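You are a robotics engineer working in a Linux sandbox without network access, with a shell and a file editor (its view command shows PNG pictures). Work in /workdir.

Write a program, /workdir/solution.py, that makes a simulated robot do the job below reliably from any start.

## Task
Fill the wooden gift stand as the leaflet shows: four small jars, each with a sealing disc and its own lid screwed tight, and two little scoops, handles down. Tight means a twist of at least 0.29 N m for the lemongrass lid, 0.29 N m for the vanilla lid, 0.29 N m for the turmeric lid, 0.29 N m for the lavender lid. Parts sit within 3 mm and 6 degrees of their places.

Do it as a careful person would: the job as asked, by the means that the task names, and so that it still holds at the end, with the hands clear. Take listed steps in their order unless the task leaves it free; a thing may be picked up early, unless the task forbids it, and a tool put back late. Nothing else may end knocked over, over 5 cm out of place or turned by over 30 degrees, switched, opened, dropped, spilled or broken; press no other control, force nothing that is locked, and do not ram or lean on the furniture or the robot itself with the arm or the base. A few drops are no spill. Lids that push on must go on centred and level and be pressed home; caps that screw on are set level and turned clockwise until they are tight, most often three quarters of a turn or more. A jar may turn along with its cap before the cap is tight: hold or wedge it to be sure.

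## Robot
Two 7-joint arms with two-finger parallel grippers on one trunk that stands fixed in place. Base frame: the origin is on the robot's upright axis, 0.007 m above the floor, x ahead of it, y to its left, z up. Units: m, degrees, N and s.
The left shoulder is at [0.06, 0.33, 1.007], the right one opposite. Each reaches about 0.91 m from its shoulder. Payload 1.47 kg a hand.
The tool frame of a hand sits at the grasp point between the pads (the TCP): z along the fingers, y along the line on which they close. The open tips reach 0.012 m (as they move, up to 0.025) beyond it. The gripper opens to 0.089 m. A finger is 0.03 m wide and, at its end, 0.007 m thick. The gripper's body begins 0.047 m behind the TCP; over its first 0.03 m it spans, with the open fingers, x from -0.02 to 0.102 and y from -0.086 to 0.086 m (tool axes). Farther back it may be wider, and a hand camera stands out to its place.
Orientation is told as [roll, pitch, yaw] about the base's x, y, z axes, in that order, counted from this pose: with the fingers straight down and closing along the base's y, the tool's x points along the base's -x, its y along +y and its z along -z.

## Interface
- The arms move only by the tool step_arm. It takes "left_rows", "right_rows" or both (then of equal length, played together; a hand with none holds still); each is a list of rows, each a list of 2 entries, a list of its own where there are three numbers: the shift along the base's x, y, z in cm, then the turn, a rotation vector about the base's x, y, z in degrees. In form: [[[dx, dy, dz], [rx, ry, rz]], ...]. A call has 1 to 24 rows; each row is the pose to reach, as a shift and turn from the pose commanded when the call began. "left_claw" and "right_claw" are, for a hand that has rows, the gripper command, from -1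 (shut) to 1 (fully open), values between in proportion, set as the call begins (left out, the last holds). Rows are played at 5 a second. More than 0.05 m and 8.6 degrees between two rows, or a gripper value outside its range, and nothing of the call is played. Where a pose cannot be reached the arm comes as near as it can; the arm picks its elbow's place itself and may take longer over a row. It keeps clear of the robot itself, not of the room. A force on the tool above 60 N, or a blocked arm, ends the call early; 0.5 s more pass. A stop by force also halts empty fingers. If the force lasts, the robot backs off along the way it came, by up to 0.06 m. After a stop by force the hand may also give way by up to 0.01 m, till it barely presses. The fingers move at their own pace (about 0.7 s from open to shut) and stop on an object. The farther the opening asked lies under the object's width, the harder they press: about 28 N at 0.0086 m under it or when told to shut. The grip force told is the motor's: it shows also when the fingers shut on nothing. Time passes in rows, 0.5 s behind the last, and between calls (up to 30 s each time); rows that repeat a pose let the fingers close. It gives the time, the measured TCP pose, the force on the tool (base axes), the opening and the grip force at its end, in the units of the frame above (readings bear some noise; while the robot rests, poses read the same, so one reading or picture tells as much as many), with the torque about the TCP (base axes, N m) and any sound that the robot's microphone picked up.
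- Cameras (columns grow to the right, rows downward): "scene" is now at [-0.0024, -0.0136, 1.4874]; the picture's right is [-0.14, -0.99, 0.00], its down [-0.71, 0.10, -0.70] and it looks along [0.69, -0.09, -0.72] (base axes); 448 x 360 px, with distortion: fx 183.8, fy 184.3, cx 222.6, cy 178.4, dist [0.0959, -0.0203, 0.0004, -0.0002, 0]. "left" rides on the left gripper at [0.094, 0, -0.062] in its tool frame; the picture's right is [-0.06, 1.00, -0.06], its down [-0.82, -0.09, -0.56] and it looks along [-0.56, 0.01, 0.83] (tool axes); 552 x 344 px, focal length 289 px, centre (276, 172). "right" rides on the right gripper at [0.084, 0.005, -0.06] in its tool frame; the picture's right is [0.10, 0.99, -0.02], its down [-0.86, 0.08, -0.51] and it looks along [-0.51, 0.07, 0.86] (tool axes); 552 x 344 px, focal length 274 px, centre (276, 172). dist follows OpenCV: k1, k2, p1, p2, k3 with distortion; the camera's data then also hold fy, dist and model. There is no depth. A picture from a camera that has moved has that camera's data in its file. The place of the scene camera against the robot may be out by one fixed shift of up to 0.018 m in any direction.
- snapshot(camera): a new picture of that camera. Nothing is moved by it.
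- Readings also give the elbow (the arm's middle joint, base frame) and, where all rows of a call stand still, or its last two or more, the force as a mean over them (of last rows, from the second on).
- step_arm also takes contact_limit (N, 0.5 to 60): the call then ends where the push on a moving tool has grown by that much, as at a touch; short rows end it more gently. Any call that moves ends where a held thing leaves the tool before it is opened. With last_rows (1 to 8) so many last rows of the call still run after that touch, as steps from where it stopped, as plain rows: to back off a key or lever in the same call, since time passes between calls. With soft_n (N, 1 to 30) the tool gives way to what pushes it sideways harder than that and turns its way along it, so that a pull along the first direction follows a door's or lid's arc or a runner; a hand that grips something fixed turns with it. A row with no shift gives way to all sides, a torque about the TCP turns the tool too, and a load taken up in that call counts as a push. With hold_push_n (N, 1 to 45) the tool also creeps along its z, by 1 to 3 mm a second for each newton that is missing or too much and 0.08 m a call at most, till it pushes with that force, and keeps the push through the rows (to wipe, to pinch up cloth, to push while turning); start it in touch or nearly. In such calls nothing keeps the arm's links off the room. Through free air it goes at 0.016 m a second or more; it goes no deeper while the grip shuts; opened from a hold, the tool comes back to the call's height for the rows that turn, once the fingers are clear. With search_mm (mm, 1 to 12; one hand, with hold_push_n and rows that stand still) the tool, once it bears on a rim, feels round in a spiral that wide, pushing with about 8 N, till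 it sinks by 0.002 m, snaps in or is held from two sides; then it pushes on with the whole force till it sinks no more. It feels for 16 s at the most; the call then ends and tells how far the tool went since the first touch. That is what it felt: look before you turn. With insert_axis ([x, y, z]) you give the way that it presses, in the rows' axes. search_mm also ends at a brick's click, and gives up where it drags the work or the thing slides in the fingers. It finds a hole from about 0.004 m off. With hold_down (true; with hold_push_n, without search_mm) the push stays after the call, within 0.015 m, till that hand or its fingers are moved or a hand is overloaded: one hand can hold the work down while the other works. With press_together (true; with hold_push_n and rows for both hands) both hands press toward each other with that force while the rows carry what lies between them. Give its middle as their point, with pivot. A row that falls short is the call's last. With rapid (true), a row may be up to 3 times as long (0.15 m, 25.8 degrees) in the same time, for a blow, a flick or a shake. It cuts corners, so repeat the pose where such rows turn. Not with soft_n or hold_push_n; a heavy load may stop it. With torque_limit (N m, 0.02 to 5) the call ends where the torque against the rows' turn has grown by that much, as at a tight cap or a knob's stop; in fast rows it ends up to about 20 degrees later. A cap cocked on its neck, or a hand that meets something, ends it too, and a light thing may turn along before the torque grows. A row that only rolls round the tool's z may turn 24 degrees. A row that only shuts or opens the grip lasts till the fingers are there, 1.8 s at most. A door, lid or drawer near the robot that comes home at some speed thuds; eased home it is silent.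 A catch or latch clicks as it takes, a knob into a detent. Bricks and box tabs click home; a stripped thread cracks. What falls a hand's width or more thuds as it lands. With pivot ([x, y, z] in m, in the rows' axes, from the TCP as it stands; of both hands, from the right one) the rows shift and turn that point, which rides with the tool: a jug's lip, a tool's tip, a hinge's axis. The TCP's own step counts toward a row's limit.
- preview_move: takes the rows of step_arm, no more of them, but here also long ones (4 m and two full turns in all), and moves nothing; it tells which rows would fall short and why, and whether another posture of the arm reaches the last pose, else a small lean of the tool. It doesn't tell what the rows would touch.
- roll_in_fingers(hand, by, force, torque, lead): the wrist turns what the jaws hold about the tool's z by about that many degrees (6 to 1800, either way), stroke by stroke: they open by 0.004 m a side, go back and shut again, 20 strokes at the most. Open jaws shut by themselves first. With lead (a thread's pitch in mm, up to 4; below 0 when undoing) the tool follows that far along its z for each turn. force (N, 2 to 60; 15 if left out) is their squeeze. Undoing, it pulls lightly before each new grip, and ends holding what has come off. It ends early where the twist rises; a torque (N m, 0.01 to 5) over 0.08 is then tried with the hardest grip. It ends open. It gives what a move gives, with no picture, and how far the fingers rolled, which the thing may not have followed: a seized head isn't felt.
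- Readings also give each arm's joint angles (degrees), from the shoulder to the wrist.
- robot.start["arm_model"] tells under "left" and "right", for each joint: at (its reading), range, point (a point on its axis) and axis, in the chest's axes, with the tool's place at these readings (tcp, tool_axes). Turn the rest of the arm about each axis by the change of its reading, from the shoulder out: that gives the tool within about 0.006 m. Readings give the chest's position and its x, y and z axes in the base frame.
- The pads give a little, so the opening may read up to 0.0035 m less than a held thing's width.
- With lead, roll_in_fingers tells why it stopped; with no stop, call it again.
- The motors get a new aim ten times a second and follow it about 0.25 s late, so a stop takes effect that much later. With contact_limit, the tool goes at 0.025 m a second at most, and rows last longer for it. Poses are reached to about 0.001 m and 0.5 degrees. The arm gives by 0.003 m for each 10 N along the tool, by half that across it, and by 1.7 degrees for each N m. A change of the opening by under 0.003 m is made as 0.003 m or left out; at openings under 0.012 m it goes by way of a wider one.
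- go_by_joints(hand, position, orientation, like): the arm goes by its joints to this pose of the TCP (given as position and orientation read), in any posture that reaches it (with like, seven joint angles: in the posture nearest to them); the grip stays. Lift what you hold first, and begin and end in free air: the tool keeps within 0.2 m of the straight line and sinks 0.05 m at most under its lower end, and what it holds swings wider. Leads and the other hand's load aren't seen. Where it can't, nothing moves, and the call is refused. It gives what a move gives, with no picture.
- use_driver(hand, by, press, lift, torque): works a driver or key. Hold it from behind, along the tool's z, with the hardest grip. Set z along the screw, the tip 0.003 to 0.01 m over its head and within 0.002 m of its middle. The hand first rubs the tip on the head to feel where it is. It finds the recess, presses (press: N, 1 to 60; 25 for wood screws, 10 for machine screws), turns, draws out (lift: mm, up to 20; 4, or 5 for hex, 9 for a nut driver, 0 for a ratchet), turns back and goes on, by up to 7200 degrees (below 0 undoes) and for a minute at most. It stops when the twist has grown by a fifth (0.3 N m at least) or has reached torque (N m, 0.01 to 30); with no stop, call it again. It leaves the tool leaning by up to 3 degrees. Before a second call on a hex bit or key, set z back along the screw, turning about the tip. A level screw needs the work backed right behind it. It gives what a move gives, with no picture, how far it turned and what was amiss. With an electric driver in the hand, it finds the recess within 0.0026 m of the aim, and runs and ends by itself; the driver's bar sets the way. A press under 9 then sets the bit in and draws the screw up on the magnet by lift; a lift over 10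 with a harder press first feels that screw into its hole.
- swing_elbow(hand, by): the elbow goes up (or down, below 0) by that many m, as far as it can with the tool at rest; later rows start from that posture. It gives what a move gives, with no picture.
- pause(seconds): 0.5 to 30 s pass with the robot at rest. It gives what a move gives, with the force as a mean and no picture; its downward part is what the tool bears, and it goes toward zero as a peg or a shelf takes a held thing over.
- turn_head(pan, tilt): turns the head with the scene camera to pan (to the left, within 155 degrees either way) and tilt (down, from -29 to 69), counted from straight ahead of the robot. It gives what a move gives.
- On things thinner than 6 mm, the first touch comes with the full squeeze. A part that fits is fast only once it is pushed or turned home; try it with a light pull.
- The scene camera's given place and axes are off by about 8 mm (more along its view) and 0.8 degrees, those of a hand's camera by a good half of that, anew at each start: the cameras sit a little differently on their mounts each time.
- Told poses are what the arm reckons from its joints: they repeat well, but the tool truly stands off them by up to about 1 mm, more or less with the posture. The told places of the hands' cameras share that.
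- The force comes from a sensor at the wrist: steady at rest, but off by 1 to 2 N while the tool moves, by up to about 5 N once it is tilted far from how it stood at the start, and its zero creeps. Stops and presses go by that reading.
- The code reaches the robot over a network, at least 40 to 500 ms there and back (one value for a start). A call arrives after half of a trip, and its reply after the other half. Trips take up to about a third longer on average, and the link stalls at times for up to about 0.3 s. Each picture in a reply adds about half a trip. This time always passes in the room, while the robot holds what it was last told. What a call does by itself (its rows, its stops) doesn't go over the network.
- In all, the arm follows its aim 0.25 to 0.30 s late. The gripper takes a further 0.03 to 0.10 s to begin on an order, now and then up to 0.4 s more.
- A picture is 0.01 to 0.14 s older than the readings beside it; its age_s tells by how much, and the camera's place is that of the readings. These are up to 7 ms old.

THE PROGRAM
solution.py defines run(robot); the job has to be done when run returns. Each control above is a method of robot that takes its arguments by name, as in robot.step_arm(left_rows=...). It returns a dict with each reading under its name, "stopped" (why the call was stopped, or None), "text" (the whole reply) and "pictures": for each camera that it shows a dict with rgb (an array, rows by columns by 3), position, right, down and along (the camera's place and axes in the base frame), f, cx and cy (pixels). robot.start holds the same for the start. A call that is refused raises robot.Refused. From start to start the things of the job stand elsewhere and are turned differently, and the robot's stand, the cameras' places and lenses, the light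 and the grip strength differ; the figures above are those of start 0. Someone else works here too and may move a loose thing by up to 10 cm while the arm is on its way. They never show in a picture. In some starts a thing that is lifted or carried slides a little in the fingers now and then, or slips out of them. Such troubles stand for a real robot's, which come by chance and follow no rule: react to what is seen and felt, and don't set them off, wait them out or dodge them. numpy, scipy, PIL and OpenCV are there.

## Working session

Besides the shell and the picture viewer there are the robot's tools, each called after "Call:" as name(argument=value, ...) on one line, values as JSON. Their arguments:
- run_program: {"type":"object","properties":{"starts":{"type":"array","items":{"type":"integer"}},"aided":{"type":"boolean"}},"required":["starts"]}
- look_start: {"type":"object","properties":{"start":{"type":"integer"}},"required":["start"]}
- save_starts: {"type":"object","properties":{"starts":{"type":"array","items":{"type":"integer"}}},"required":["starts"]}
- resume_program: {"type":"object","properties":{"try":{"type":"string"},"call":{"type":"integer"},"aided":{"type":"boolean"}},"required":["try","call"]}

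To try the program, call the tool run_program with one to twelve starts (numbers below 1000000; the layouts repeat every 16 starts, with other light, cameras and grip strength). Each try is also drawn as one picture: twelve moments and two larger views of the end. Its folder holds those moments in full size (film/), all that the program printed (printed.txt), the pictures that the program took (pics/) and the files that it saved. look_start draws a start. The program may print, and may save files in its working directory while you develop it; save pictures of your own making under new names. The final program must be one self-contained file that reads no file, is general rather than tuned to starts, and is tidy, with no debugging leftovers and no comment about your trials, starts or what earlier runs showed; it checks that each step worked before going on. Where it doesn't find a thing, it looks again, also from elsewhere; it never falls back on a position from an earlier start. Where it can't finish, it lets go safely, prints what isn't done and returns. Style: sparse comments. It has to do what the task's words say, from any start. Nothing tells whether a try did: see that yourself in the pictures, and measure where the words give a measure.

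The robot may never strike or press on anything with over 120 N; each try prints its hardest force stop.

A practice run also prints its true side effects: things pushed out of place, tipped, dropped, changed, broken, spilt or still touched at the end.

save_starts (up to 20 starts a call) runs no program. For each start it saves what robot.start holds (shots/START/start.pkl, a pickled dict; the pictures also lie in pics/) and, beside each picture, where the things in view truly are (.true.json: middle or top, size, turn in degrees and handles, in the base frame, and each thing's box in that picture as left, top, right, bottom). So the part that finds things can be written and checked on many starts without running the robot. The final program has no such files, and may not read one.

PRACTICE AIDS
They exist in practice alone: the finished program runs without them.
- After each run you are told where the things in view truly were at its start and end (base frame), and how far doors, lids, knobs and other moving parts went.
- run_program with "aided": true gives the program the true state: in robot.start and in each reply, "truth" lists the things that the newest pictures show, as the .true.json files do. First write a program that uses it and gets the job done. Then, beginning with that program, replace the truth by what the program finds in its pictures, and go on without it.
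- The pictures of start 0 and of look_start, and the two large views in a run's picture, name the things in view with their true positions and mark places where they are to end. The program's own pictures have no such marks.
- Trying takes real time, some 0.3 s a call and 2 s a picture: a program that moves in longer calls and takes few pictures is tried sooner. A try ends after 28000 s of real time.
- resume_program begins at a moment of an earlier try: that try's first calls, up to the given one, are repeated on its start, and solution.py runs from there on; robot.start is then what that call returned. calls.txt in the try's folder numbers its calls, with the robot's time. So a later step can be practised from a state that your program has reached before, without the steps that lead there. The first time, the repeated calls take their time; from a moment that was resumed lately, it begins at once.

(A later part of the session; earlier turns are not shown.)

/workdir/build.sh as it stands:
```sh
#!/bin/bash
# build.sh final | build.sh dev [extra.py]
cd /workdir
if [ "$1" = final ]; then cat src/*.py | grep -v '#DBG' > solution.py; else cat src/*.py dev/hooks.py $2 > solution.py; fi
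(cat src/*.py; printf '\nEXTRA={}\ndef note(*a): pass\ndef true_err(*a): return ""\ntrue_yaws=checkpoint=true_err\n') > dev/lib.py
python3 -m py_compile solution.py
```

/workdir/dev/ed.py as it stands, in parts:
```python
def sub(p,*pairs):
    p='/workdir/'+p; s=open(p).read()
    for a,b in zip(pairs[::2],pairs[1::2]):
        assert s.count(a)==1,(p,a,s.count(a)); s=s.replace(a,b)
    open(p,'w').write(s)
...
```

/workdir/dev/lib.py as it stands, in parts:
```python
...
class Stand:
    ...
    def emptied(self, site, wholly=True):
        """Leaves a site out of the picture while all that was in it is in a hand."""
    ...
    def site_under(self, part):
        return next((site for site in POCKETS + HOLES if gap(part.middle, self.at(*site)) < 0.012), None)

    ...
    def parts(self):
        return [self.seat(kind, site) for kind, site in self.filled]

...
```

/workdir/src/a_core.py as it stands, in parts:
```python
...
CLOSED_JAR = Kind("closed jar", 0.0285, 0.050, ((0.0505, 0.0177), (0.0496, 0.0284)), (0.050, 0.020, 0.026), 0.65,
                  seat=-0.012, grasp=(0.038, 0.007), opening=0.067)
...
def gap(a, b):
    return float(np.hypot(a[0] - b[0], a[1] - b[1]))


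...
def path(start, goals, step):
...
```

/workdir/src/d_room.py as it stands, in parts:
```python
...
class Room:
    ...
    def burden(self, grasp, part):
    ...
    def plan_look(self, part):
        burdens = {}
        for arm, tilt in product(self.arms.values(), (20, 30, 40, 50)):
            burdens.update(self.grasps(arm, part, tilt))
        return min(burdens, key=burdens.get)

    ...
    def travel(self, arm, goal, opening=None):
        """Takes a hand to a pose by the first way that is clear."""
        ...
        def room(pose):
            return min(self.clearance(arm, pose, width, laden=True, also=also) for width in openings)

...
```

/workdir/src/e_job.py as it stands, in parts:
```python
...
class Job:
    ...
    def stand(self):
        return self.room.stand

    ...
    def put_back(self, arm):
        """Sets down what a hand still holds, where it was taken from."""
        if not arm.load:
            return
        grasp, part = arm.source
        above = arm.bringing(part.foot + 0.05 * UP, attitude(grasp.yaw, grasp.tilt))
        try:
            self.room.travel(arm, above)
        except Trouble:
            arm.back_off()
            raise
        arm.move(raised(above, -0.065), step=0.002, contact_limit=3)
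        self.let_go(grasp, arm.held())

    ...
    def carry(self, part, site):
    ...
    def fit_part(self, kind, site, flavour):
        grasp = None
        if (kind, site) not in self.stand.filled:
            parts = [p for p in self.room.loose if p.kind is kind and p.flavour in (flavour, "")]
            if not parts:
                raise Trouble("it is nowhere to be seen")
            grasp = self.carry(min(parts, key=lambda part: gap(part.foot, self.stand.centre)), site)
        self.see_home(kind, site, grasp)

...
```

```bash
cd /workdir && cat src/d_room.py src/b_vision.py
```

```text
@dataclass(frozen=True)
class Grasp:
    """A way to take a round part, in whatever place it is."""
    arm: Arm
    yaw: float
    tilt: float
    setback: float = 0.0

    def on(self, part):
        corner, touch = part.kind.grasp
        p, R = grasp_pose(corner * UP - self.setback * heading(self.yaw), self.yaw, self.tilt,
                          2 * part.kind.radius, touch)
        lean = align(UP, part.axis)
        return part.foot + lean @ p, lean @ R

    def over(self, part):
        return self.on(replace(part, foot=part.at(part.kind.height - part.kind.grasp[0] + 0.018)))

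    def viewing(self, part):
        """The pose that shows the part from nearly straight above, past anything in the fingers."""
        R = attitude(self.yaw, self.tilt)
        sight = attitude(self.yaw, max(self.tilt - 24, 0))[:, 2]
        return part.top - 0.15 * sight - R @ self.arm.eye, R


@dataclass(frozen=True)
class Clasp:
    """A way to hold a jar's body from the side, with the pads' foremost corner under its lid."""
    arm: Arm
    yaw: float
    tilt: float

    def on(self, jar, back=0.0):
        R = attitude(self.yaw, self.tilt)
        corner = jar.at(0.021 + max(back - 0.03, 0) / 2) + (0.007 - back) * heading(self.yaw)
        return corner - R @ [0.015, 0, tip_reach(2 * JAR.radius)], R


@lru_cache(maxsize=None)
def hands_crowding(yaw, tilt, clasp_tilt):
    """How near a hand on a lid comes to one that clasps the jar with a yaw of zero."""
    jar = Part(CLOSED_JAR, np.zeros(3))
    poses = Grasp(None, yaw, tilt).on(jar), Clasp(None, 0, clasp_tilt).on(jar)
    hands = [hand_points(round(2000 * kind.radius)) for kind in (LID, JAR)]
    girth = hands[0][:, 3:] + hands[1][:, 3]
    apart = cdist(*[p + hand[:, :3] @ R.T for hand, (p, R) in zip(hands, poses)]) - girth
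    return crowding(apart.min())


class Body:
    """A forearm and hand in a pose, as points with the room that each needs."""

    def __init__(self, arm, pose, opening, laden=False):
        wrist, elbow, self.strain = arm.posture(pose)
        hand = hand_points(round(1000 * opening))
        self.points = np.r_[pose[0] + hand[:, :3] @ pose[1].T, np.linspace(wrist, elbow, 6)]
        self.girth = np.r_[hand[:, 3], [0.065] * 6]
        if laden and arm.load:
            load = arm.held(pose)
            rim = np.r_[load.kind.radius * spokes(load.axis, 24), np.zeros((1, 3))]
            self.points = np.r_[self.points, load.at(0.01) + rim, load.at(-SPARE_HEIGHT) + rim]
            self.girth = np.r_[self.girth, np.zeros(2 * len(rim))]

    def distance(self, points):
        return (cdist(points, self.points) - self.girth).min(1)


class Room:
    """What is known of the worktop, and how the hands get about above it."""

    def __init__(self, arms):
        self.arms, self.stand, self.leaflet = arms, None, None
        self.loose, self.tried = [], []

    def other(self, arm):
        return next(other for other in self.arms.values() if other is not arm)

    def forget(self, part):
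        self.loose = [other for other in self.loose if other is not part]

    def clearance(self, arm, pose, opening, spare=None, laden=False, also=()):
        """The least room about an arm; what stands at the point spare does not count."""
        body = Body(arm, pose, opening, laden)
        if not np.isfinite(body.strain):
            return -1.0
        points, girth = body.points, body.girth
        if not self.stand:
            return float((points[:, 2] - girth).min()) - WORKTOP_GUESS - 0.1
        ahead, _, height = (points - self.stand.at(0, 0, -STAND_HEIGHT)).T
        boards = height + np.where(girth > 0, -2, 1) * BOARD_HEIGHT
        things_behind = np.minimum(np.maximum(0.17 - ahead, height - 0.075), np.maximum(0.29 - ahead, height - 0.2))
        distances = [boards, things_behind, self.stand.distance(points) + 0.004]
        distances += [part.distance(points) for part in self.loose + self.stand.parts()
                      if gap(part.foot, pose[0]) < 0.4 and (spare is None or gap(part.foot, spare) > 0.012)]
        distances += [thing.distance(points) for thing in (self.leaflet, *also) if thing]
        return float((np.min(distances, 0) - girth).min())

    def cost(self, arm, pose, opening, spare=None):
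        return arm.strain(pose) + crowding(self.clearance(arm, pose, opening, spare))

    def burden(self, grasp, part):
        arm, opening = grasp.arm, part.kind.opening
        burden = ((grasp.yaw - arm.bearing_of(part.foot)) / 70) ** 2 + ((grasp.tilt - 20) / 20) ** 2
        burden += (part.axis @ heading(grasp.yaw + 90) / 0.08) ** 2
        for pose in (grasp.on(part), grasp.over(part), grasp.viewing(part)):
            if np.isfinite(burden):
                burden += self.cost(arm, pose, opening, part.foot)
        repeats = sum(old.arm is arm and abs(old.yaw - grasp.yaw) <= 10 for old in self.tried)
        return burden + 100 * grasp.setback + 3 * repeats

    def grasps(self, arm, part, tilt, setback=0.0):
        """The burden of each way to face a part."""
        yaws = 10 * (round(arm.bearing_of(part.foot) / 10) + np.arange(-11, 12))
        return {grasp: self.burden(grasp, part) for grasp in (Grasp(arm, yaw, tilt, setback) for yaw in yaws)}

    def plan(self, part, seat):
        """The grasps for taking a part and for putting it home."""
        best, least, without = None, np.inf, copy(self)
        without.forget(part)
        for arm in sorted(self.arms.values(), key=lambda arm: gap(arm.shoulder, part.foot)):
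            for tilt, setback in product(range(15, 51, 5), (0.0, 0.006) if part.kind is SCOOP else (0.0,)):
                takes, puts = self.grasps(arm, part, tilt, setback), without.grasps(arm, seat, tilt, setback)
                if part.kind is LID:
                    puts = {g: puts[g] + sum(min(puts.get(replace(g, yaw=g.yaw - by), 5), 5) for by in (20, 40, 60))
                            for g in puts}
                take, put = min(takes, key=takes.get), min(puts, key=puts.get)
                if takes[take] + puts[put] < least:
                    best, least = (take, put), takes[take] + puts[put]
            if least < 8:
                break
        if not best:
            raise Trouble(f"no hand can get at the {part.kind}")
        self.tried += best
        note("plan", part.kind, part.flavour, best[0].arm.side, best[0].tilt, best[0].yaw, best[1].yaw, best[0].setback, round(least, 1), "clear", round(1000 * self.clearance(best[0].arm, best[0].on(part), part.kind.opening, part.foot), 1))  #DBG
        return best

    def plan_look(self, part):
        burdens = {}
        for arm, tilt in product(self.arms.values(), (20, 30, 40, 50)):
            burdens.update(self.grasps(arm, part, tilt))
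        return min(burdens, key=burdens.get)

    def plan_twist(self, jar):
        """A grasp on the lid, how far to lift the jar by it, and the other hand's hold on the jar."""
        best, least = None, 80
        for arm, other in permutations(self.arms.values()):
            grasps = {}
            for tilt in range(40, 61, 5):
                burdens = self.grasps(arm, jar, tilt)
                grasps.update({g: (burdens[g] + burdens.get(replace(g, yaw=g.yaw - TWIST_STROKE), np.inf)) / 4
                               for g in burdens})
            for lift, tilt, yaw in product((0.027, 0.035, 0.045, 0.06, 0.08), (60, 65, 70, 75), range(10, 151, 10)):
                clasp, lifted = Clasp(other, -other.outward * yaw, tilt), replace(jar, foot=jar.at(lift))
                burden = 120 * lift + (max(50 - yaw, 0) / 20) ** 2
                burden += sum(self.cost(other, clasp.on(lifted, back), CLASP_OPENING, jar.foot)
                              for back in (0, 0.03, CLASP_APPROACH)) / 2
                for grasp in grasps:
                    cost, facing = burden + grasps[grasp], (grasp.yaw - clasp.yaw) % 360
                    if cost < least and abs(facing - TWIST_STROKE / 2 - 180) <= 60:
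                        cost += max(hands_crowding(facing - by, grasp.tilt, tilt) for by in (0, TWIST_STROKE))
                        if cost < least:
                            best, least = (grasp, lift, clasp), cost
        if not best:
            raise Trouble("there is no room for both hands at the jar")
        self.tried += [best[0]] * 2
        note("twistplan", best[0].arm.side, best[0].tilt, best[0].yaw, 1000 * best[1], best[2].tilt, best[2].yaw, round(least, 1))  #DBG
        return best

    def routes(self, arm, goal):
        start = arm.aim
        if not arm.load:
            yield [goal]
        for lift in (0.0, 0.015, 0.03, 0.05, 0.08, 0.12):
            height = max(start[0][2], goal[0][2]) + lift
            yield [raised(pose, height - pose[0][2]) for pose in (start, goal)] + [goal]
        middle = self.stand.centre if self.stand else goal[0]
        for lift, back in product((0.0, 0.04, 0.1), (0.08, 0.16)):
            height = max(start[0][2], goal[0][2], middle[2] + 0.12) + lift
            hub = flat(middle - back * heading(arm.bearing_of(middle))) + height * UP
            turning = [(hub, R) for R in (start[1], attitude(arm.bearing_of(hub), 15), goal[1])]
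            for way in (turning[1:2], turning):
                yield [raised(start, lift), *way, raised(goal, lift), goal]

    def travel(self, arm, goal, opening=None):
        """Takes a hand to a pose by the first way that is clear."""
        openings, other = {arm.opening, arm.opening if opening is None else opening}, self.other(arm)
        also = [] if other.resting else [Body(other, other.aim, other.opening, laden=True)]

        def room(pose):
            return min(self.clearance(arm, pose, width, laden=True, also=also) for width in openings)

        enough, best, most = min(0.012, room(arm.aim) - 0.001, room(goal) - 0.001), None, -0.5
        for route in self.routes(arm, goal):
            least = min(map(room, path(arm.aim, route, 0.01)))
            if least > most:
                best, most = route, least
            if least >= enough:
                break
        if most < enough: note("tight route", most, enough)  #DBG
        if not best or most < min(enough, 0.003):
            raise Trouble("there is no clear way for the hand")
        stopped = arm.move(*best, step=0.025 if arm.load else 0.04, opening=opening)
        if stopped:
            raise Trouble(f"the hand was stopped on its way: {stopped}")
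        if not arm.reached(goal):
            raise Trouble("the hand fell short of its goal")

    def park(self, arm):
        try:
            if not arm.resting:
                self.travel(arm, arm.rest)
        except Trouble:
            arm.back_off()
            if arm.pose[0][2] < arm.rest[0][2] - 0.15:
                raise
        if not arm.resting or abs(arm.read("joint angles")[2]) > 20:
            arm.unwind()

    def look_at(self, arm, point, distance, yaw, tilt, spin=0.0):
        """A view of point from about this direction, or None if the arm cannot get there."""
        def pose(veer, lean, more):
            R = attitude(yaw + veer, lean, spin)
            return point - R @ (arm.eye + (distance + more) * arm.gaze), R

        costs = {(veer, lean, more): self.cost(arm, pose(veer, lean, more), FULL_OPENING)
                 + (veer / 20) ** 2 + ((lean - tilt) / 10) ** 2 + 20 * more
                 for veer, lean, more in product(range(-40, 41, 20), range(0, 61, 4), (0, 0.08))}
        choice = min(costs, key=costs.get)
        if not np.isfinite(costs[choice]):
            return None
        self.park(self.other(arm))
        self.travel(arm, pose(*choice))
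        if not arm.load and arm.opening < 0.05:
            arm.grip(FULL_OPENING)
        return arm.look()


def crowding(room):
    if room < 0.001:
        return np.inf
    return (max(0.010 - room, 0) / 0.002) ** 2 + (max(0.025 - room, 0) / 0.025) ** 2


class View:
    """A picture from a hand's camera."""

    def __init__(self, arm, picture):
        self.arm, self.tool = arm, arm.pose
        self.rgb = picture["rgb"].astype(np.float32)
        self.told_place = np.array(picture["position"], float)
        self.told_axes = np.stack([picture["right"], picture["down"], picture["along"]], 1)
        self.focal, self.centre = picture["f"], np.array([picture["cx"], picture["cy"]])
        self.correct(arm.camera_fix)
        self.free = np.ones(self.rgb.shape[:2], np.uint8)
        for spans in finger_boxes(arm.opening):
            self.hide(self.tool[0] + np.array(list(product(*spans))) @ self.tool[1].T)

    def correct(self, fix):
        self.place = self.told_place + self.told_axes @ fix[:3]
        self.axes = self.told_axes @ turn(fix[3:])

    def hide(self, corners):
        outline = cv2.convexHull(np.round(self.project(corners)).astype(np.int32))
        self.free = self.free.copy()
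        cv2.fillConvexPoly(self.free, outline, 0)
        cv2.polylines(self.free, [outline], True, 0, 7)

    def project(self, points):
        local = (points - self.place) @ self.axes
        pixels = self.centre + self.focal * local[..., :2] / np.maximum(local[..., 2:], 0.005)
        return np.clip(pixels, -5000, 5000)

    def pick(self, pixels, image):
        at = pixels.astype(np.float32)
        values = cv2.remap(image, at, None, cv2.INTER_LINEAR, borderMode=cv2.BORDER_REPLICATE)
        return values, cv2.remap(self.free, at, None, cv2.INTER_NEAREST) > 0

    def sample(self, points):
        """Colours at a grid of points, and which of the points are in view."""
        return self.pick(self.project(points), self.rgb)

    def cross(self, edges):
        """Where short pieces of edge appear, and the way across each."""
        start, end = np.moveaxis(self.project(edges), -2, 0)
        across = (end - start)[..., ::-1] * [1, -1]
        return start, across / (np.linalg.norm(across, axis=-1, keepdims=True) + 1e-9)

    @cached_property
    def grain(self):
        return np.stack(edge_field(self.rgb), -1)

    def match(self, edges):
        """For many outlines at once, how well each piece runs along an edge of the picture."""
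        at, across = self.cross(edges)
        grain, seen = self.pick(at, self.grain)
        x, y = across[..., 0], across[..., 1]
        return (grain[..., 0] * (y * y - x * x) + grain[..., 1] * 2 * x * y) * seen, seen

    def trace(self, edges, reach, lit):
        """The picture's edge next to each piece. With lit, only edges that are lighter on the left."""
        at, across = self.cross(edges)
        reach = max(reach * self.focal / np.linalg.norm(edges[:, 0].mean(0) - self.place), 1.2)
        offsets = np.arange(-reach - 2, reach + 2.01, 0.125)
        colours, seen = self.pick(at[:, None] + across[:, None] * offsets[:, None], self.rgb)
        slope = gaussian_filter1d(8 * colours, 4, axis=1, order=1, mode="nearest")
        slope = gaussian_filter1d(slope, 0.7, axis=0)
        strength = np.linalg.norm(slope, axis=-1)
        crest = (strength >= np.roll(strength, 1, 1)) & (strength > np.roll(strength, -1, 1))
        merit = strength * crest * (abs(offsets) <= reach) * np.exp(-0.5 * (offsets / reach) ** 2)
        if lit:
            merit *= slope.sum(-1) > 0
        good = seen.all(1) & (merit.max(1) > 2)
        return good, (at + across * offsets[merit.argmax(1), None])[good], across[good]


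def edge_field(rgb):
    """The doubled direction of the edge at each pixel, of length 1 where it is distinct."""
    log = cv2.GaussianBlur(np.log(rgb + 12), (0, 0), 0.8)
    a, b = np.gradient(log, axis=(0, 1))
    weight = 1 / ((a * a + b * b).sum(-1) + 0.04 ** 2)
    return (a * a - b * b).sum(-1) * weight, 2 * (a * b).sum(-1) * weight


def spokes(axis=UP, count=72):
    turns = np.linspace(0, 2 * np.pi, count, endpoint=False)
    return np.stack([np.cos(turns), np.sin(turns), 0 * turns], 1) @ align(UP, axis).T


def polar(centre, radii, axis=UP):
    return centre + spokes(axis)[:, None] * np.asarray(radii)[None, :, None]


def colour_of(view, centre, inner, outer, axis=UP):
    colours, seen = view.sample(polar(centre, np.linspace(inner, outer, 6), axis))
    return np.median(colours[seen], 0) if seen.mean() > 0.3 else None


def tint(rgb):
    """Red against green, yellow against blue, and brightness."""
    red, green, blue = np.log(np.asarray(rgb) + 6.0)
    return np.array([red - green, (red + green) / 2 - blue, (red + green) / 2])


class Plan:
    """A view redrawn as from straight above on a level plane, a millimetre to the pixel."""

    def __init__(self, view, centre, half):
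        steps = np.arange(-round(half * 1000), round(half * 1000) + 1) / 1000
        x, y = np.meshgrid(steps, steps, indexing="ij")
        self.points = centre + np.stack([x, y, 0 * x], -1)
        colours, seen = view.sample(self.points)
        self.seen = cv2.erode(seen.astype(np.float32), np.ones((3, 3)))
        self.edges = [self.seen * part for part in edge_field(colours)]

    def rings(self, radius, width=0.8):
        """For each pixel, how much of a circle of this radius about it runs along edges."""
        steps = np.arange(-int(radius * 1000) - 4, int(radius * 1000) + 5)
        x, y = np.meshgrid(steps, steps, indexing="ij")
        band = np.exp(-0.5 * ((np.hypot(x, y) - radius * 1000) / width) ** 2)
        band /= band.sum()
        twice = 2 * np.arctan2(y, x)

        def spread(image, kernel):
            return cv2.filter2D(image, -1, kernel.astype(np.float32), borderType=cv2.BORDER_CONSTANT)

        score = spread(self.edges[0], band * np.cos(twice)) + spread(self.edges[1], band * np.sin(twice))
        return score / np.maximum(spread(self.seen, band), 0.7)

    def peaks(self, score, least, apart):
        score, found = score.copy(), []
        while len(found) < 14 and score.max() > least:
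            i, j = np.unravel_index(score.argmax(), score.shape)
            found.append(self.points[i, j])
            cv2.circle(score, (int(j), int(i)), apart, 0, -1)
        return found


def circle(centre, radius, count=72):
    """Pieces of edge, each a point and a point just beyond it; the inside is on their left."""
    out = spokes(UP, count)
    return centre + np.stack([out * radius, out * radius + 0.001 * np.cross(UP, out)], 1)


def line(a, b, count):
    points = np.linspace(a, b, count + 2)[1:-1]
    return np.stack([points, points + 0.001 * unit(b - a)], 1)


def fit(views, outline, slack, reach, lit=False):
    """Shifts a model until its edges lie on those in the views.

    outline(change) gives the edges; slack tells how far each entry of change may be out.
    Returns the change and the share of the edges that was found."""
    slack = np.array(slack, float)
    x = np.zeros(len(slack))

    def misses(x):
        edges = outline(x * slack)
        return np.concatenate([((view.project(edges[good, 0]) - found) * across).sum(1)
                               for view, (good, found, across) in zip(views, traces)])

    for within, spread in ((reach, 1.5), (max(reach * 0.6, 0.0012), 0.7), (0.0012, 0.4)):
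        traces = [view.trace(outline(x * slack), within, lit) for view in views]
        if sum(good.sum() for good, _, _ in traces) < 16:
            return x * slack, 0.0
        x = least_squares(lambda x: np.r_[misses(x), 0.4 * x], x, loss="cauchy", f_scale=spread,
                          max_nfev=25).x
    return x * slack, float((abs(misses(x)) < 0.8).sum() / sum(len(good) for good, _, _ in traces))
```

```bash
cd /workdir && cat src/c_things.py
```

```text
@dataclass(eq=False)
class Part:
    kind: Kind
    foot: np.ndarray
    axis: np.ndarray = field(default_factory=UP.copy)
    flavour: str = ""
    yaw: float = 0.0
    support: float = 0.0
    tint: np.ndarray = None
    pattern: np.ndarray = None

    def at(self, height):
        return self.foot + height * self.axis

    @property
    def top(self):
        return self.at(self.kind.height)

    @property
    def middle(self):
        return self.at(self.kind.height / 2)

    @property
    def lean(self):
        return angle(self.axis, UP)

    def along(self, axis):
        """The part turned about the middle of its upper edge, which pictures fix best."""
        height = self.kind.circles[0][0]
        return replace(self, foot=self.at(height) - height * axis, axis=axis)

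    def upright(self):
        return self.along(UP)

    def outline(self):
        return np.concatenate([end + self.kind.radius * spokes(self.axis) for end in (self.foot, self.top)])

    def distance(self, points):
        d = points - self.foot
        along = d @ self.axis
        out = np.sqrt(np.maximum((d * d).sum(-1) - along ** 2, 0)) - self.kind.radius
        over = abs(along - self.kind.height / 2) - self.kind.height / 2
        return np.hypot(np.maximum(out, 0), np.maximum(over, 0)) + np.minimum(np.maximum(out, over), 0)

    def overlaps(self, other):
        return min(self.distance(other.middle), other.distance(self.middle)) < 0.001

    def edges(self, count=72):
        """The circles that show from above; a scoop shows the slanted mouth of its bowl."""
        edges = np.concatenate([circle(z * UP, r, count) for z, r in self.kind.circles])
        if self.kind is SCOOP:
            edges = (edges + SCOOP_SLANT * UP * (edges @ heading(self.yaw))[..., None])[:, ::-1]
        return self.foot + edges @ align(UP, self.axis).T


def shown(part, view):
    return view.sample(part.edges())[1].mean()


def refine(part, views, reach=0.003, height=0.006, lean=0.0):
    """The part fitted to its edges, with its height and lean free by about so much."""
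    def changed(d):
        moved = replace(part, foot=part.foot + d[:3], yaw=part.yaw + d[5])
        return moved.along(turn(crosswise @ d[3:5]) @ part.axis)

    crosswise = align(UP, part.axis)[:, :2]
    views = [view for view in views if shown(part, view) > 0.5] or views
    change, support = fit(views, lambda d: changed(d).edges(), (0.02, 0.02, height, lean, lean, 40), reach,
                          lit=part.kind is SCOOP)
    return replace(changed(change), support=support)


def search(part, views, span, rises=(0.0,), step=0.001):
    """The part moved to where its edges show best, on a grid about its place."""
    steps = np.arange(-span, span + 1e-6, step)
    shifts = np.array(list(product(steps, steps, rises)))
    found = []
    for yaw in part.yaw + np.arange(0, 360, 15 if part.kind is SCOOP else 360):
        matches = [view.match(replace(part, yaw=yaw).edges(32) + shifts[:, None, None]) for view in views]
        score = sum(m.mean(1) for m, _ in matches) / np.maximum(sum(s.mean(1) for _, s in matches), 0.6 * len(views))
        found.append(replace(part, foot=part.foot + shifts[score.argmax()], yaw=yaw, support=score.max()))
    return max(found, key=lambda part: part.support)


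def search_leaning(part, views, span, rises, leans, step=0.001):
    """The part fitted to its edges when it may lean any way by about one of these angles."""
    axes = [turn(lean * heading(yaw)) @ UP for lean in leans
            for yaw in np.linspace(0, 360, round(1 + 35 * np.sin(np.radians(lean))), endpoint=False)]
    guesses = sorted((search(part.along(axis), views, span, rises, step=step) for axis in axes), key=lambda p: -p.support)
    fits = [refine(guess, views, step / 2 + 0.001, lean=4000 * step) for guess in guesses[:4]]
    return max(fits, key=lambda fit: clearness(fit, views))


def clearness(part, views):
    return (part.support + search(part, views, 0).support) / 2


def filling(view, jar, half=0.013):
    """The fine pattern of what is in a jar, redrawn as from straight above."""
    steps = PATTERN_STEP * np.arange(-round(half / PATTERN_STEP), round(half / PATTERN_STEP) + 1)
    grid = steps[:, None, None] * heading(jar.yaw) + steps[:, None] * heading(jar.yaw + 90)
    colours, seen = view.sample(jar.at(FILLING_HEIGHT) + grid @ align(UP, jar.axis).T)
    grey = np.log(colours.sum(-1) + 20)
    return np.tanh((cv2.GaussianBlur(grey, (0, 0), 1.3) - cv2.GaussianBlur(grey, (0, 0), 5)) / 0.1) * seen


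def find_pattern(view, jar, span):
    """The jar moved sideways to where its pattern shows in this view."""
    score = cv2.matchTemplate(filling(view, jar, 0.013 + span), jar.pattern, cv2.TM_CCOEFF_NORMED)
    x, y = PATTERN_STEP * (np.array(np.unravel_index(score.argmax(), score.shape)) - len(score) // 2)
    return replace(jar, foot=jar.foot + x * heading(jar.yaw) + y * heading(jar.yaw + 90), support=score.max())


def follow(load, view):
    """Where a held part is in the fingers, or None if it does not show there."""
    slides = np.arange(-0.024, 0.0161, 0.001)
    if load.kind is JAR:
        found = max((find_pattern(view, replace(load, foot=load.at(slide)), 0.008) for slide in slides),
                    key=lambda jar: jar.support)
        note("follow", found.support, np.round(1000 * (found.foot - load.foot), 1))  #DBG
        stayed = gap(found.foot, load.foot) < 0.0015 and abs(found.foot[2] - load.foot[2]) < 0.003
        return None if found.support < 0.38 else load if stayed else found
    if load.kind is DISC:
        slides = slides[abs(slides) < 0.006]
    near = refine(search(load, [view], 0.001), [view], 0.0012, height=0.001)
    found = refine(search(load, [view], 0.008, slides), [view], 0.0012, height=0.003, lean=4 * (load.kind is not DISC))
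    note("follow", near.support, np.round(1000 * (near.foot - load.foot), 1), found.support, np.round(1000 * (found.foot - load.foot), 1), round(angle(found.axis, load.axis), 1))  #DBG
    whole = shown(load, view)
    if max(near.support, found.support) < 0.4 * whole:
        return None
    return found if min(found.support, whole) > near.support + 0.14 * whole else near


def glimpse(part, view):
    """Where one close view shows a part whose place is roughly known."""
    guess = search(part, [view], 0.011, np.linspace(-0.008, 0.008, 5))
    return refine(guess, [view], 0.002, lean=4 * (part.kind not in (JAR, SCOOP)))


def measure(part, views, levels):
    """A part fitted closely to two views: upright on one of the levels, unless it is clearly otherwise."""
    def rated(fit):
        if fit.kind is not JAR:
            return fit
        jar = replace(fit, pattern=filling(views[1], fit))
        return replace(jar, support=(jar.support + find_pattern(views[0], jar, 0.0012).support) / 2)

    guesses = [replace(part, foot=np.r_[part.upright().foot[:2], level], axis=UP) for level in levels]
    fits = [rated(refine(search(guess, views, 0.006), views, 0.0015, height=0)) for guess in guesses]
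    upright = max(fits, key=lambda fit: fit.support)
    if part.kind is SCOOP:
        return upright
    free = rated(search_leaning(part, views, 0.006, np.linspace(-0.01, 0.01, 11), range(0, 41, 10), 0.002))
    odd = free.lean > 4 or abs(levels - free.foot[2]).min() > 0.0025
    note("free", free.support - upright.support, round(free.lean, 1), round(1000 * abs(levels - free.foot[2]).min(), 1))  #DBG
    if odd and free.support > upright.support + 0.1:
        return free
    return replace(upright, support=max(upright.support, free.support))


def examine(seat, views):
    """The part that is in or at a seat, upright or caught on its rim; None if there is none."""
    kind = seat.kind
    rough = search(seat, views, 0.004, np.arange(-0.002, kind.entry + 0.003, 0.002))
    part = refine(rough, views, 0.002)
    if kind is not SCOOP:
        lean = np.degrees(kind.entry / 2 / kind.radius)
        caught = [replace(seat, foot=seat.at(kind.entry / 2), axis=turn(lean * heading(yaw)) @ UP)
                  for yaw in range(0, 360, 45)]
        askew = max((search(guess, views, 0.006, (-0.002, 0, 0.002)) for guess in caught), key=lambda p: p.support)
        fitted = refine(askew, views, 0.002, lean=3)
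        note("examine", rough.support, part.support, askew.support, fitted.support, round(angle(fitted.axis, UP)))  #DBG
        if askew.support + fitted.support > rough.support + part.support + 0.15:
            part = fitted
    return part if part.support > 0.45 and (kind is not DISC or is_plain(part, views)) else None


def shade(part, views, height, inner, outer):
    """The tint of a ring on a part, freed of each camera's cast."""
    colours = [(colour_of(view, part.at(height), inner, outer, part.axis), view) for view in views]
    tints = [tint(colour) - view.arm.cast for colour, view in colours if colour is not None]
    return np.median(tints, 0) if tints else np.full(3, np.nan)


def is_filled(jar, views):
    """Tells whether the two best views show the same speckled filling in a jar."""
    first, second = sorted(views, key=lambda view: angle(view.place - jar.top, jar.axis) - 100 * shown(jar, view))[:2]
    pattern = filling(first, jar)
    return np.median(abs(pattern)) > 0.12 and find_pattern(second, replace(jar, pattern=pattern), 0.0021).support > 0.5


def is_plain(part, views):
    top = Part(JAR, part.top - FILLING_HEIGHT * UP)
    note("speckle", np.mean([abs(filling(view, top)).mean() for view in views]))  #DBG
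    return np.mean([abs(filling(view, top)).mean() for view in views]) < 0.15


def looks_right(part, views):
    red, yellow, bright = part.tint
    vivid = np.hypot(red, yellow - 0.05)
    if part.kind is JAR:
        return bright < 0.15 and is_filled(part, views)
    if part.kind is DISC:
        return vivid < 0.5 and is_plain(part, views)
    return vivid > 0.25 if part.kind is LID else red > 0.1 and yellow > 0.18


def name_tints(tints, palette):
    """Pairs tints with the names of a palette, each name once: {index: name}."""
    names = list(palette)
    costs = [[np.sum((TINT_WEIGHTS * (t - palette[name])) ** 2) for name in names] for t in tints]
    return {i: names[j] for i, j in zip(*linear_sum_assignment(np.reshape(costs, (len(tints), len(names)))))}


def round_places(kind, views, centre, half, width, least):
    """Where about centre the views show rings of a kind's size."""
    total, seen = 0, 0
    for view, (height, radius) in product(views, kind.circles):
        plan = Plan(view, centre + (height + 0.006) * UP, half)
        total, seen = total + maximum_filter(plan.rings(radius, width), 5) * plan.seen, seen + plan.seen
    score = total / np.maximum(seen, 0.6 * len(views) * len(kind.circles))
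    return [flat(place) + centre[2] * UP for place in plan.peaks(score, least, round(1000 * kind.radius))]


def distinct(parts):
    parts = sorted(parts, key=lambda part: -part.support)
    return [p for i, p in enumerate(parts) if not any(p.overlaps(q) for q in parts[:i])]


def credible(parts, views):
    parts = [replace(part, support=clearness(part, views), tint=shade(part, views, *part.kind.coloured)) for part in parts]
    return distinct(part for part in parts if part.support > part.kind.clear_enough and looks_right(part, views))


def spot(kind, views, centre):
    """Upright parts of a kind about centre, up to a board's height above it."""
    guesses = [search(Part(kind, place), views, 0.006, np.linspace(0, BOARD_HEIGHT, 3))
               for place in round_places(kind, views, centre, 0.26, 2.0 if kind is SCOOP else 1.0, 0.3)]
    return credible([refine(guess, views, 0.002, lean=8 * (kind in (DISC, LID))) for guess in guesses], views)


def spot_fallen(kind, views, centre):
    """Parts of a kind near centre that lean or rest on something else."""
    found = [search_leaning(Part(kind, place), views, 0.009, np.arange(-0.003, 0.016, 0.003), (0, 14, 28, 42), 0.003)
             for level in (0, 0.018, 0.036, 0.054) if kind is not SCOOP
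             for place in round_places(kind, views, centre + level * UP, 0.14, 3.0, 0.2)]
    return credible(found, views) + spot(kind, views, centre + (STAND_HEIGHT - BOARD_HEIGHT / 2) * UP)


@dataclass
class Stand:
    centre: np.ndarray
    yaw: float
    sites: dict = field(default_factory=dict)
    filled: set = field(default_factory=set)

    def at(self, x, y, z=0.0):
        return self.centre + x * heading(self.yaw) + y * heading(self.yaw + 90) + z * UP

    @property
    def table(self):
        return self.centre[2] - STAND_HEIGHT

    def seat(self, kind, site):
        """A part as it sits when it is home."""
        return Part(kind, self.at(*site, kind.seat))

    @contextmanager
    def emptied(self, site, wholly=True):
        """Leaves a site out of the picture while all that was in it is in a hand."""
        taken = {entry for entry in self.filled if wholly and entry[1] == site}
        self.filled -= taken
        try:
            yield
        finally:
            self.filled |= taken

    def site_under(self, part):
        return next((site for site in POCKETS + HOLES if gap(part.middle, self.at(*site)) < 0.012), None)

    def levels(self, part):
        """The heights of the surfaces that a part may be standing on."""
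        if self.distance(flat(part.foot) + self.table * UP) > 0:
            return self.table + np.array([0, BOARD_HEIGHT])
        return self.centre[2] + np.array([0, part.kind.seat])

    def holds(self, part, site):
        """Tells whether a part is home."""
        miss = part.top - self.seat(part.kind, site).top
        return np.hypot(*miss[:2]) < 0.003 and miss[2] < max(part.kind.entry / 3, 0.0026)

    def parts(self):
        return [self.seat(kind, site) for kind, site in self.filled]

    def distance(self, points):
        local = (points - self.at(0, 0, -STAND_HEIGHT)) @ turn(self.yaw * UP)
        out = abs(local) - [*STAND_HALF, STAND_HEIGHT]
        return np.linalg.norm(np.maximum(out, 0), axis=-1) + np.minimum(out.max(-1), 0)

    def marks(self):
        """The circles that show on it: place on the stand and radius."""
        marks = [((*site, 0), HOLE_RADIUS) for site in HOLES if (SCOOP, site) not in self.filled]
        for site in POCKETS:
            circles = [(-DOT_DEPTH, DOT_RADIUS), (0, POCKET_RADIUS)]
            for kind in (JAR, DISC, LID):
                if (kind, site) in self.filled:
                    circles = [(kind.seat + height, radius) for height, radius in kind.circles]
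            marks += [((*site, height), radius) for height, radius in circles]
        return marks

    def edges(self):
        """The edges of the wood itself, on the stand's own axes."""
        corners = [np.r_[STAND_HALF * signs, 0] for signs in ((1, 1), (-1, 1), (-1, -1), (1, -1))]
        sides = [line(corners[i - 1], corners[i], 30) for i in range(4)]
        return np.concatenate(sides + [circle(np.array(at), r, 40) for at, r in self.marks() if at[2] <= 0])


def spot_stand(view, stand, half, turns, rises=(0.0,), least=0.45):
    """The stand, slid, turned and raised to where its round marks are in this view."""
    @lru_cache(maxsize=None)
    def rings(height, radius):
        plan = Plan(view, stand.centre + height * UP, half)
        return maximum_filter(plan.rings(radius, 1.0), 5) * plan.seen + 0.3 * (1 - plan.seen)

    marks, best = stand.marks(), None
    for rise, by in product(rises, turns):
        turned = replace(stand, yaw=stand.yaw + by)
        score = sum(np.roll(rings(rise + at[2], radius), np.round(1000 * (stand.centre - turned.at(*at))[:2]).astype(int),
                            (0, 1)) for at, radius in marks) / len(marks)
        score = cv2.blur(score, (3, 3))
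        if score.max() > least:
            shift = np.array(np.unravel_index(score.argmax(), score.shape)) / 1000 - half
            best, least = replace(turned, centre=stand.centre + [*shift, rise]), score.max()
    if len(turns) > 9: note("spot_stand", least)  #DBG
    return best


def refine_stand(views, stand, reach):
    edges = stand.edges()
    change, support = fit(views, lambda d: stand.centre + flat(d) + edges @ turn((stand.yaw + d[2]) * UP).T,
                          (0.01, 0.01, 5), reach)
    moved = replace(stand, centre=stand.centre + flat(change), yaw=stand.yaw + change[2])
    whole = np.mean([view.sample(moved.centre + edges @ turn(moved.yaw * UP).T)[1] for view in views])
    return moved, support / max(whole, 0.2)


def mark_pixels(view, stand, marks, reach):
    """Where the centres of the stand's round marks appear in a view."""
    found = []
    for mark, radius in marks:
        centre, ring = stand.at(*mark), circle(np.zeros(3), radius)
        (x, y, growth), support = fit([view], lambda d: centre + flat(d) + ring * (1 + d[2]),
                                      (0.02, 0.02, 0.1), reach)
        if support > 0.6 and abs(growth) < 0.04 + 10 * reach:
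            found.append((view, mark, view.project(centre + [x, y, 0])))
    return found


def calibrate(views, stand, rise=0.03):
    """Solves for the camera's true seat on its hand together with the pose of the empty stand."""
    scale = np.array([0.005] * 3 + [0.6] * 3 + [0.03, 0.03, rise, 5.0])

    def apply(x):
        d = x * scale
        for view in views:
            view.correct(d[:6])
        return replace(stand, centre=stand.centre + d[6:9], yaw=stand.yaw + d[9])

    def misses(x):
        moved = apply(x)
        return np.concatenate([view.project(moved.at(*mark)) - pixel for view, mark, pixel in found])

    dots = [mark for mark in stand.marks() if mark[1] == DOT_RADIUS]
    seen = [(view, spot_stand(view, stand, 0.15, (-3, 0, 3), WORKTOP_RISES)) for view in views]
    found = [m for view, rough in seen if rough for m in mark_pixels(view, rough, dots, 0.004)]
    x = np.zeros(10)
    for reach in (None, 0.003, 0.002, 0.002, 0.002):
        if reach:
            found = [m for view in views for m in mark_pixels(view, apply(x), stand.marks(), reach)]
        if len({id(view) for view, _, _ in found}) < (5 if reach else 3):
            raise Trouble("the stand's marks were not seen well enough to set up the camera")
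        x = least_squares(lambda x: np.r_[misses(x), 0.3 * x], x, loss="soft_l1", f_scale=0.4).x
    note("calib", len(found), np.round(x * scale, 4), np.median(abs(misses(x))))  #DBG
    if len(found) < 5 * len(views) or np.median(abs(misses(x))) > 0.45:
        raise Trouble("the views of the stand do not agree")
    return (x * scale)[:6], apply(x)


@dataclass
class Leaflet:
    corner: np.ndarray
    yaw: float

    def distance(self, points):
        x, y, z = ((points - self.corner) @ turn(self.yaw * UP)).T
        face = (z * LEAFLET_DEPTH - x * LEAFLET_HEIGHT) / np.hypot(LEAFLET_DEPTH, LEAFLET_HEIGHT)
        profile = np.max([face, x - LEAFLET_DEPTH - 0.01, z - LEAFLET_HEIGHT], 0)
        side = np.maximum(-y, y - LEAFLET_WIDTH)
        outside = np.hypot(np.maximum(profile, 0), np.maximum(side, 0))
        return outside + np.minimum(np.maximum(profile, side), 0) - 0.004


def spot_leaflet(views, near):
    """A white sheet on an easel, found by its lower and its right border."""
    slope, wide = np.array([LEAFLET_DEPTH, 0, LEAFLET_HEIGHT]), np.array([0, LEAFLET_WIDTH, 0])
    border = np.r_[np.linspace(0.03, 0.6, 10)[:, None] * wide, np.linspace(0.04, 0.9, 14)[:, None] * slope]
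    inward = np.r_[[unit(slope)] * 10, [unit(wide)] * 14]
    whites = [np.log(cv2.GaussianBlur(view.rgb.min(-1), (0, 0), 1) + 10) for view in views]
    leaflet = Leaflet(near, 0.0)
    for step, count, yaws in ((0.005, 40, np.arange(-24, 25, 2)), (0.001, 12, np.arange(-3, 3.1, 0.5))):
        steps = step * np.arange(-count, count + 1)
        corners, best = leaflet.corner + np.array(list(product(steps, steps, [0]))), 0.0
        for yaw in leaflet.yaw + yaws:
            score = 0
            for view, white in zip(views, whites):
                (inside, seen), (outside, also) = [
                    view.pick(view.project(corners[:, None] + (border + way * inward) @ turn(yaw * UP).T), white)
                    for way in (step / 2 + 0.002, -step / 2 - 0.002)]
                score += (np.tanh((inside - outside) / 0.4) * (seen & also)).mean(1) / len(views)
            if score.max() > best:
                leaflet, best = Leaflet(corners[score.argmax()], yaw), score.max()
    return leaflet if best > 0.42 else None
```

```bash
cd /workdir && cat dev/ed.py dev/hooks.py dev/sum.py dev/slips.py; ls runs | tail -30
```

```text
def sub(p,*pairs):
    p='/workdir/'+p; s=open(p).read()
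    for a,b in zip(pairs[::2],pairs[1::2]):
        assert s.count(a)==1,(p,a,s.count(a)); s=s.replace(a,b)
    open(p,'w').write(s)
def cut(p,a,b,new):
    p='/workdir/'+p; s=open(p).read(); i=s.index(a); j=s.index(b,i) if b else len(s); open(p,'w').write(s[:i]+new+s[j:])
A,B,C,D,E=('src/'+n+'.py' for n in ('a_core','b_vision','c_things','d_room','e_job'))


# ---------------------------------------------------------------- development only
import pickle, time, traceback
np.set_printoptions(precision=4, suppress=True, linewidth=200)
_LOG = open('log.txt', 'w'); _CALLS = open('mycalls.txt', 'w'); _W = None; EXTRA = {}
def note(*a):
    s = ' '.join(f'{x:.4f}' if isinstance(x, (float, np.floating)) else str(x) for x in a)
    for f in (_LOG, _CALLS): f.write(f'[{_W.n if _W else 0}] {s}\n'); f.flush()
class _Wrap:
    def __init__(s, r):
        s.r = r; s.Refused = r.Refused; s.start = dict(r.start); s.truth = s.start.pop('truth', None) or []; s.n = 0; s.state = {k: v for k, v in s.start.items() if k != 'pictures'}; s.pics = []
        s.known = {}
        for t in s.truth: s.known[t['name']] = t
    def __getattr__(s, name):
        f = getattr(s.r, name)
        def g(**kw):
            o = f(**kw); s.n += 1
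            t = o.pop('truth', None)
            if t:
                s.truth = t
                for x in t: s.known[x['name']] = x
            s.state.update({k: v for k, v in o.items() if k not in ('pictures', 'text')})
            if name == 'snapshot':
                p = o['pictures'][kw['camera']]
                s.pics.append(dict(n=s.n, side=kw['camera'], state=dict(s.state), truth=s.truth, pic=dict(p, rgb=cv2.imencode('.png', p['rgb'])[1])))
                _CALLS.write(f'{s.n} snap {kw["camera"]} #{len(s.pics)-1}\n')
            elif name != 'preview_move':
                h = kw.get('hand') or ('left' if 'left_rows' in kw else 'right'); l = s.state
                near = min(s.truth, key=lambda x: np.linalg.norm(np.array(x['centre']) - l[h + '_position'] + [0, 0, .02]), default=None)
                tr = f"{near['name'][-10:]} {near['centre']} y{near['yaw']:.0f} t{near['tilt']}" if near and np.linalg.norm(np.array(near['centre']) - l[h + '_position']) < .08 else ''
                opts = {k: (len(v) if k.endswith('rows') else np.round(v, 3).tolist()) for k, v in kw.items() if k not in ('hand', 'pivot', 'insert_axis')}
                snd = [x for x in o['text'].split('\n') if not x.startswith(('left', 'right', 'chest', 'head', 'clock', 'stopped', 'stops so far', 'hardest press'))]
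                _CALLS.write(f"{s.n} {l['clock']} {h[0]} {'' if name == 'step_arm' else name} {list(opts.values())} {l[h+'_position']} {l[h+'_orientation']} F{l[h+'_contact_force']} T{l[h+'_wrist_torque'][2]} w{l[h+'_grip_width']}/{l[h+'_gripper_force']} q{[round(q) for q in l[h+'_joint angles']]} {tr} {(o['stopped'] or '')[11:90]} {snd or ''}\n")
                if snd: note('SOUND', snd)
                if o['stopped'] and 'as much as was asked' not in o['stopped']: note('STOP', o['stopped'][:110])
            _CALLS.flush()
            return o
        return g
def true_err(name, foot):
    name = str(name); name = 'jar' if name == 'closed jar' else name
    c = [x for x in (_W.truth if _W else []) if x['name'].endswith(name) and not x['name'].startswith(('glass', 'shea', 'flour'))]
    if not c: return ''
    x = min(c, key=lambda x: gap(x['centre'], foot))
    return f"ERR {np.round(1000*(np.array(foot)-[*x['centre'][:2], x['foot_top_z'][name=='stand']]),1)} t{x['tilt']} {x['name'].replace('small ','')[:4]}"
def true_yaws(foot):
    return ' '.join(f"{x['name'][-3:]}{x['yaw']:.0f}" for x in _W.truth if gap(x['centre'], foot) < .01 and x['name'][-3:] in ('jar', 'lid'))
KINDS = dict(JAR=JAR, DISC=DISC, LID=LID, CLOSED_JAR=CLOSED_JAR, SCOOP=SCOOP)
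class _P(pickle.Pickler):
    def persistent_id(s, o):
        if o is _W: return '_W'
        if isinstance(o, Kind): return next(k for k, v in KINDS.items() if v is o)
        if isinstance(o, type) and globals().get(o.__name__) is o and o.__module__ == Kind.__module__: return o.__name__
class _U(pickle.Unpickler):
    def persistent_load(s, k): return globals()[k]
def checkpoint(job, name):
    note('==', name)
    with open(f'ck_{_W.n}.pkl', 'wb') as f: _P(f).dump((job, EXTRA))
def restore(run, n):
    job, extra = _U(open(f'/workdir/runs/{run}/ck_{n}.pkl', 'rb')).load(); EXTRA.update(extra)
    _W.start = pickle.load(open(f'/workdir/runs/{run}/data.pkl', 'rb'))['start']; _W.n = n
    _W.state.update({k: v for k, v in job.arms['left'].readings.items() if k not in ('pictures', 'text')})
    return job
_run = run
def print(*a): note('PRINT', *a)
def run(robot):
    global _W
    _W = _Wrap(robot); t = time.time()
    try: (globals().get('dev_run') or _run)(_W)
    except Exception: note('CRASH', traceback.format_exc()); print('CRASH')
    finally:
        note('END real', round(time.time() - t), 'cpu', round(time.process_time()), 'pics', len(_W.pics))
        pickle.dump(dict(start={k: v for k, v in _W.start.items() if k != 'pictures'}, pics=_W.pics, known=_W.known, extra=globals().get('EXTRA')), open('data.pkl', 'wb'))
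# sum.py runs... : one block for each run
import sys,re,pickle,numpy as np
for run in sys.argv[1:]:
    L=open(run+'/log.txt').read().split('\n'); row=''; bad=[]; kind=''
    for l in L:
        w=l.split()
        if len(w)<2: continue
        if w[1]=='plan': kind=w[2]; row+=' '+kind[0].upper()
        if w[1]=='twistplan': kind='closed'; row+=' T'
        if w[1]=='lower' and float(w[2])>0: row+='o'
        if w[1]=='swirled': row+=w[-2][1:]
        if w[1]=='rubbed': row+='r'
        if w[1]=='STOP': row+='!' if 'left the tool' in l else 'q' if 'torque' in l else '#'
        if w[1] in('TROUBLE','CRASH','SOUND','tight','COUNT','DROP') or w[1]=='STOP' and 'left the tool' not in l and 'torque' not in l: bad.append(l[:130])
        if w[1]=='PRINT' and w[2] in('Not','The'): row+=' | '+' '.join(w[2:])[:80]
    print('##',run[5:],row); [print('   ',b) for b in bad[:8]]

def dev_run(robot):
    rng = np.random.default_rng(int(1e6 * robot.start["pictures"]["left"]["f"]) % 99991)
    kinds = [(JAR,), (JAR, DISC), (JAR, LID), (DISC, LID), (JAR, CLOSED_JAR)][rng.integers(5)]
    left = {kind: rng.uniform(0, 0.2 if kind is CLOSED_JAR else 1.5) for kind in kinds}
    step = Arm.step

    def slipping(arm, poses, opening, options):
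        kind = arm.load and arm.load.kind
        if kind in left and opening is None:
            way = np.cumsum(np.linalg.norm(np.diff([arm.aim[0]] + [p for p, _ in poses], axis=0), axis=1))
            if way[-1] > left[kind] and "contact_limit" not in options and "torque_limit" not in options:
                step(arm, poses[:int(np.argmax(way > left.pop(kind))) + 1], None, dict(options))
                note("DROP", kind, np.round(1000 * (arm.held().foot - job.stand.centre)))
                step(arm, [arm.aim] * 2, 2 * kind.radius + 0.008, {}); step(arm, [arm.aim] * 2, kind.squeeze, {})
                return "a held thing has left the tool"
            left[kind] -= way[-1]
        return step(arm, poses, opening, options)
    Arm.step = slipping
    job = Job(robot); job.work()
023_start27
023_start28
023_start29
023_start30
024_start16
024_start22
025_start32
025_start33
025_start34
025_start35
025_start36
025_start37
025_start38
025_start39
025_start40
025_start41
025_start43
025_start47
026_start32
026_start35
026_start40
026_start49
026_start50
026_start52
026_start53
026_start55
026_start58
026_start60
026_start61
026_start63
```

```bash
cd /workdir && cat > tmp/e1.py <<'EOF'
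import sys; sys.path.insert(0,'dev')
from ed import *
sub(E, '''        try:
            self.room.travel(arm, above)
        except Trouble:
''', '''        try:
            with self.stand.emptied(self.stand.site_under(part), part.kind is CLOSED_JAR):
                self.room.travel(arm, above)
        except Trouble:
''',
'''            grasp = self.carry(min(parts, key=lambda part: gap(part.foot, self.stand.centre)), site)
''', '''            parts.sort(key=lambda part: gap(part.foot, self.stand.centre))
            grasp = self.carry(next(filter(self.room.within_reach, parts), parts[0]), site)
''')
sub(D, '''    def plan_twist(self, jar):''', '''    def within_reach(self, part):
        return np.isfinite(self.burden(self.plan_look(part), part))

    def plan_twist(self, jar):''')
EOF
python3 tmp/e1.py && ./build.sh dev
```

```text
(no output)
```

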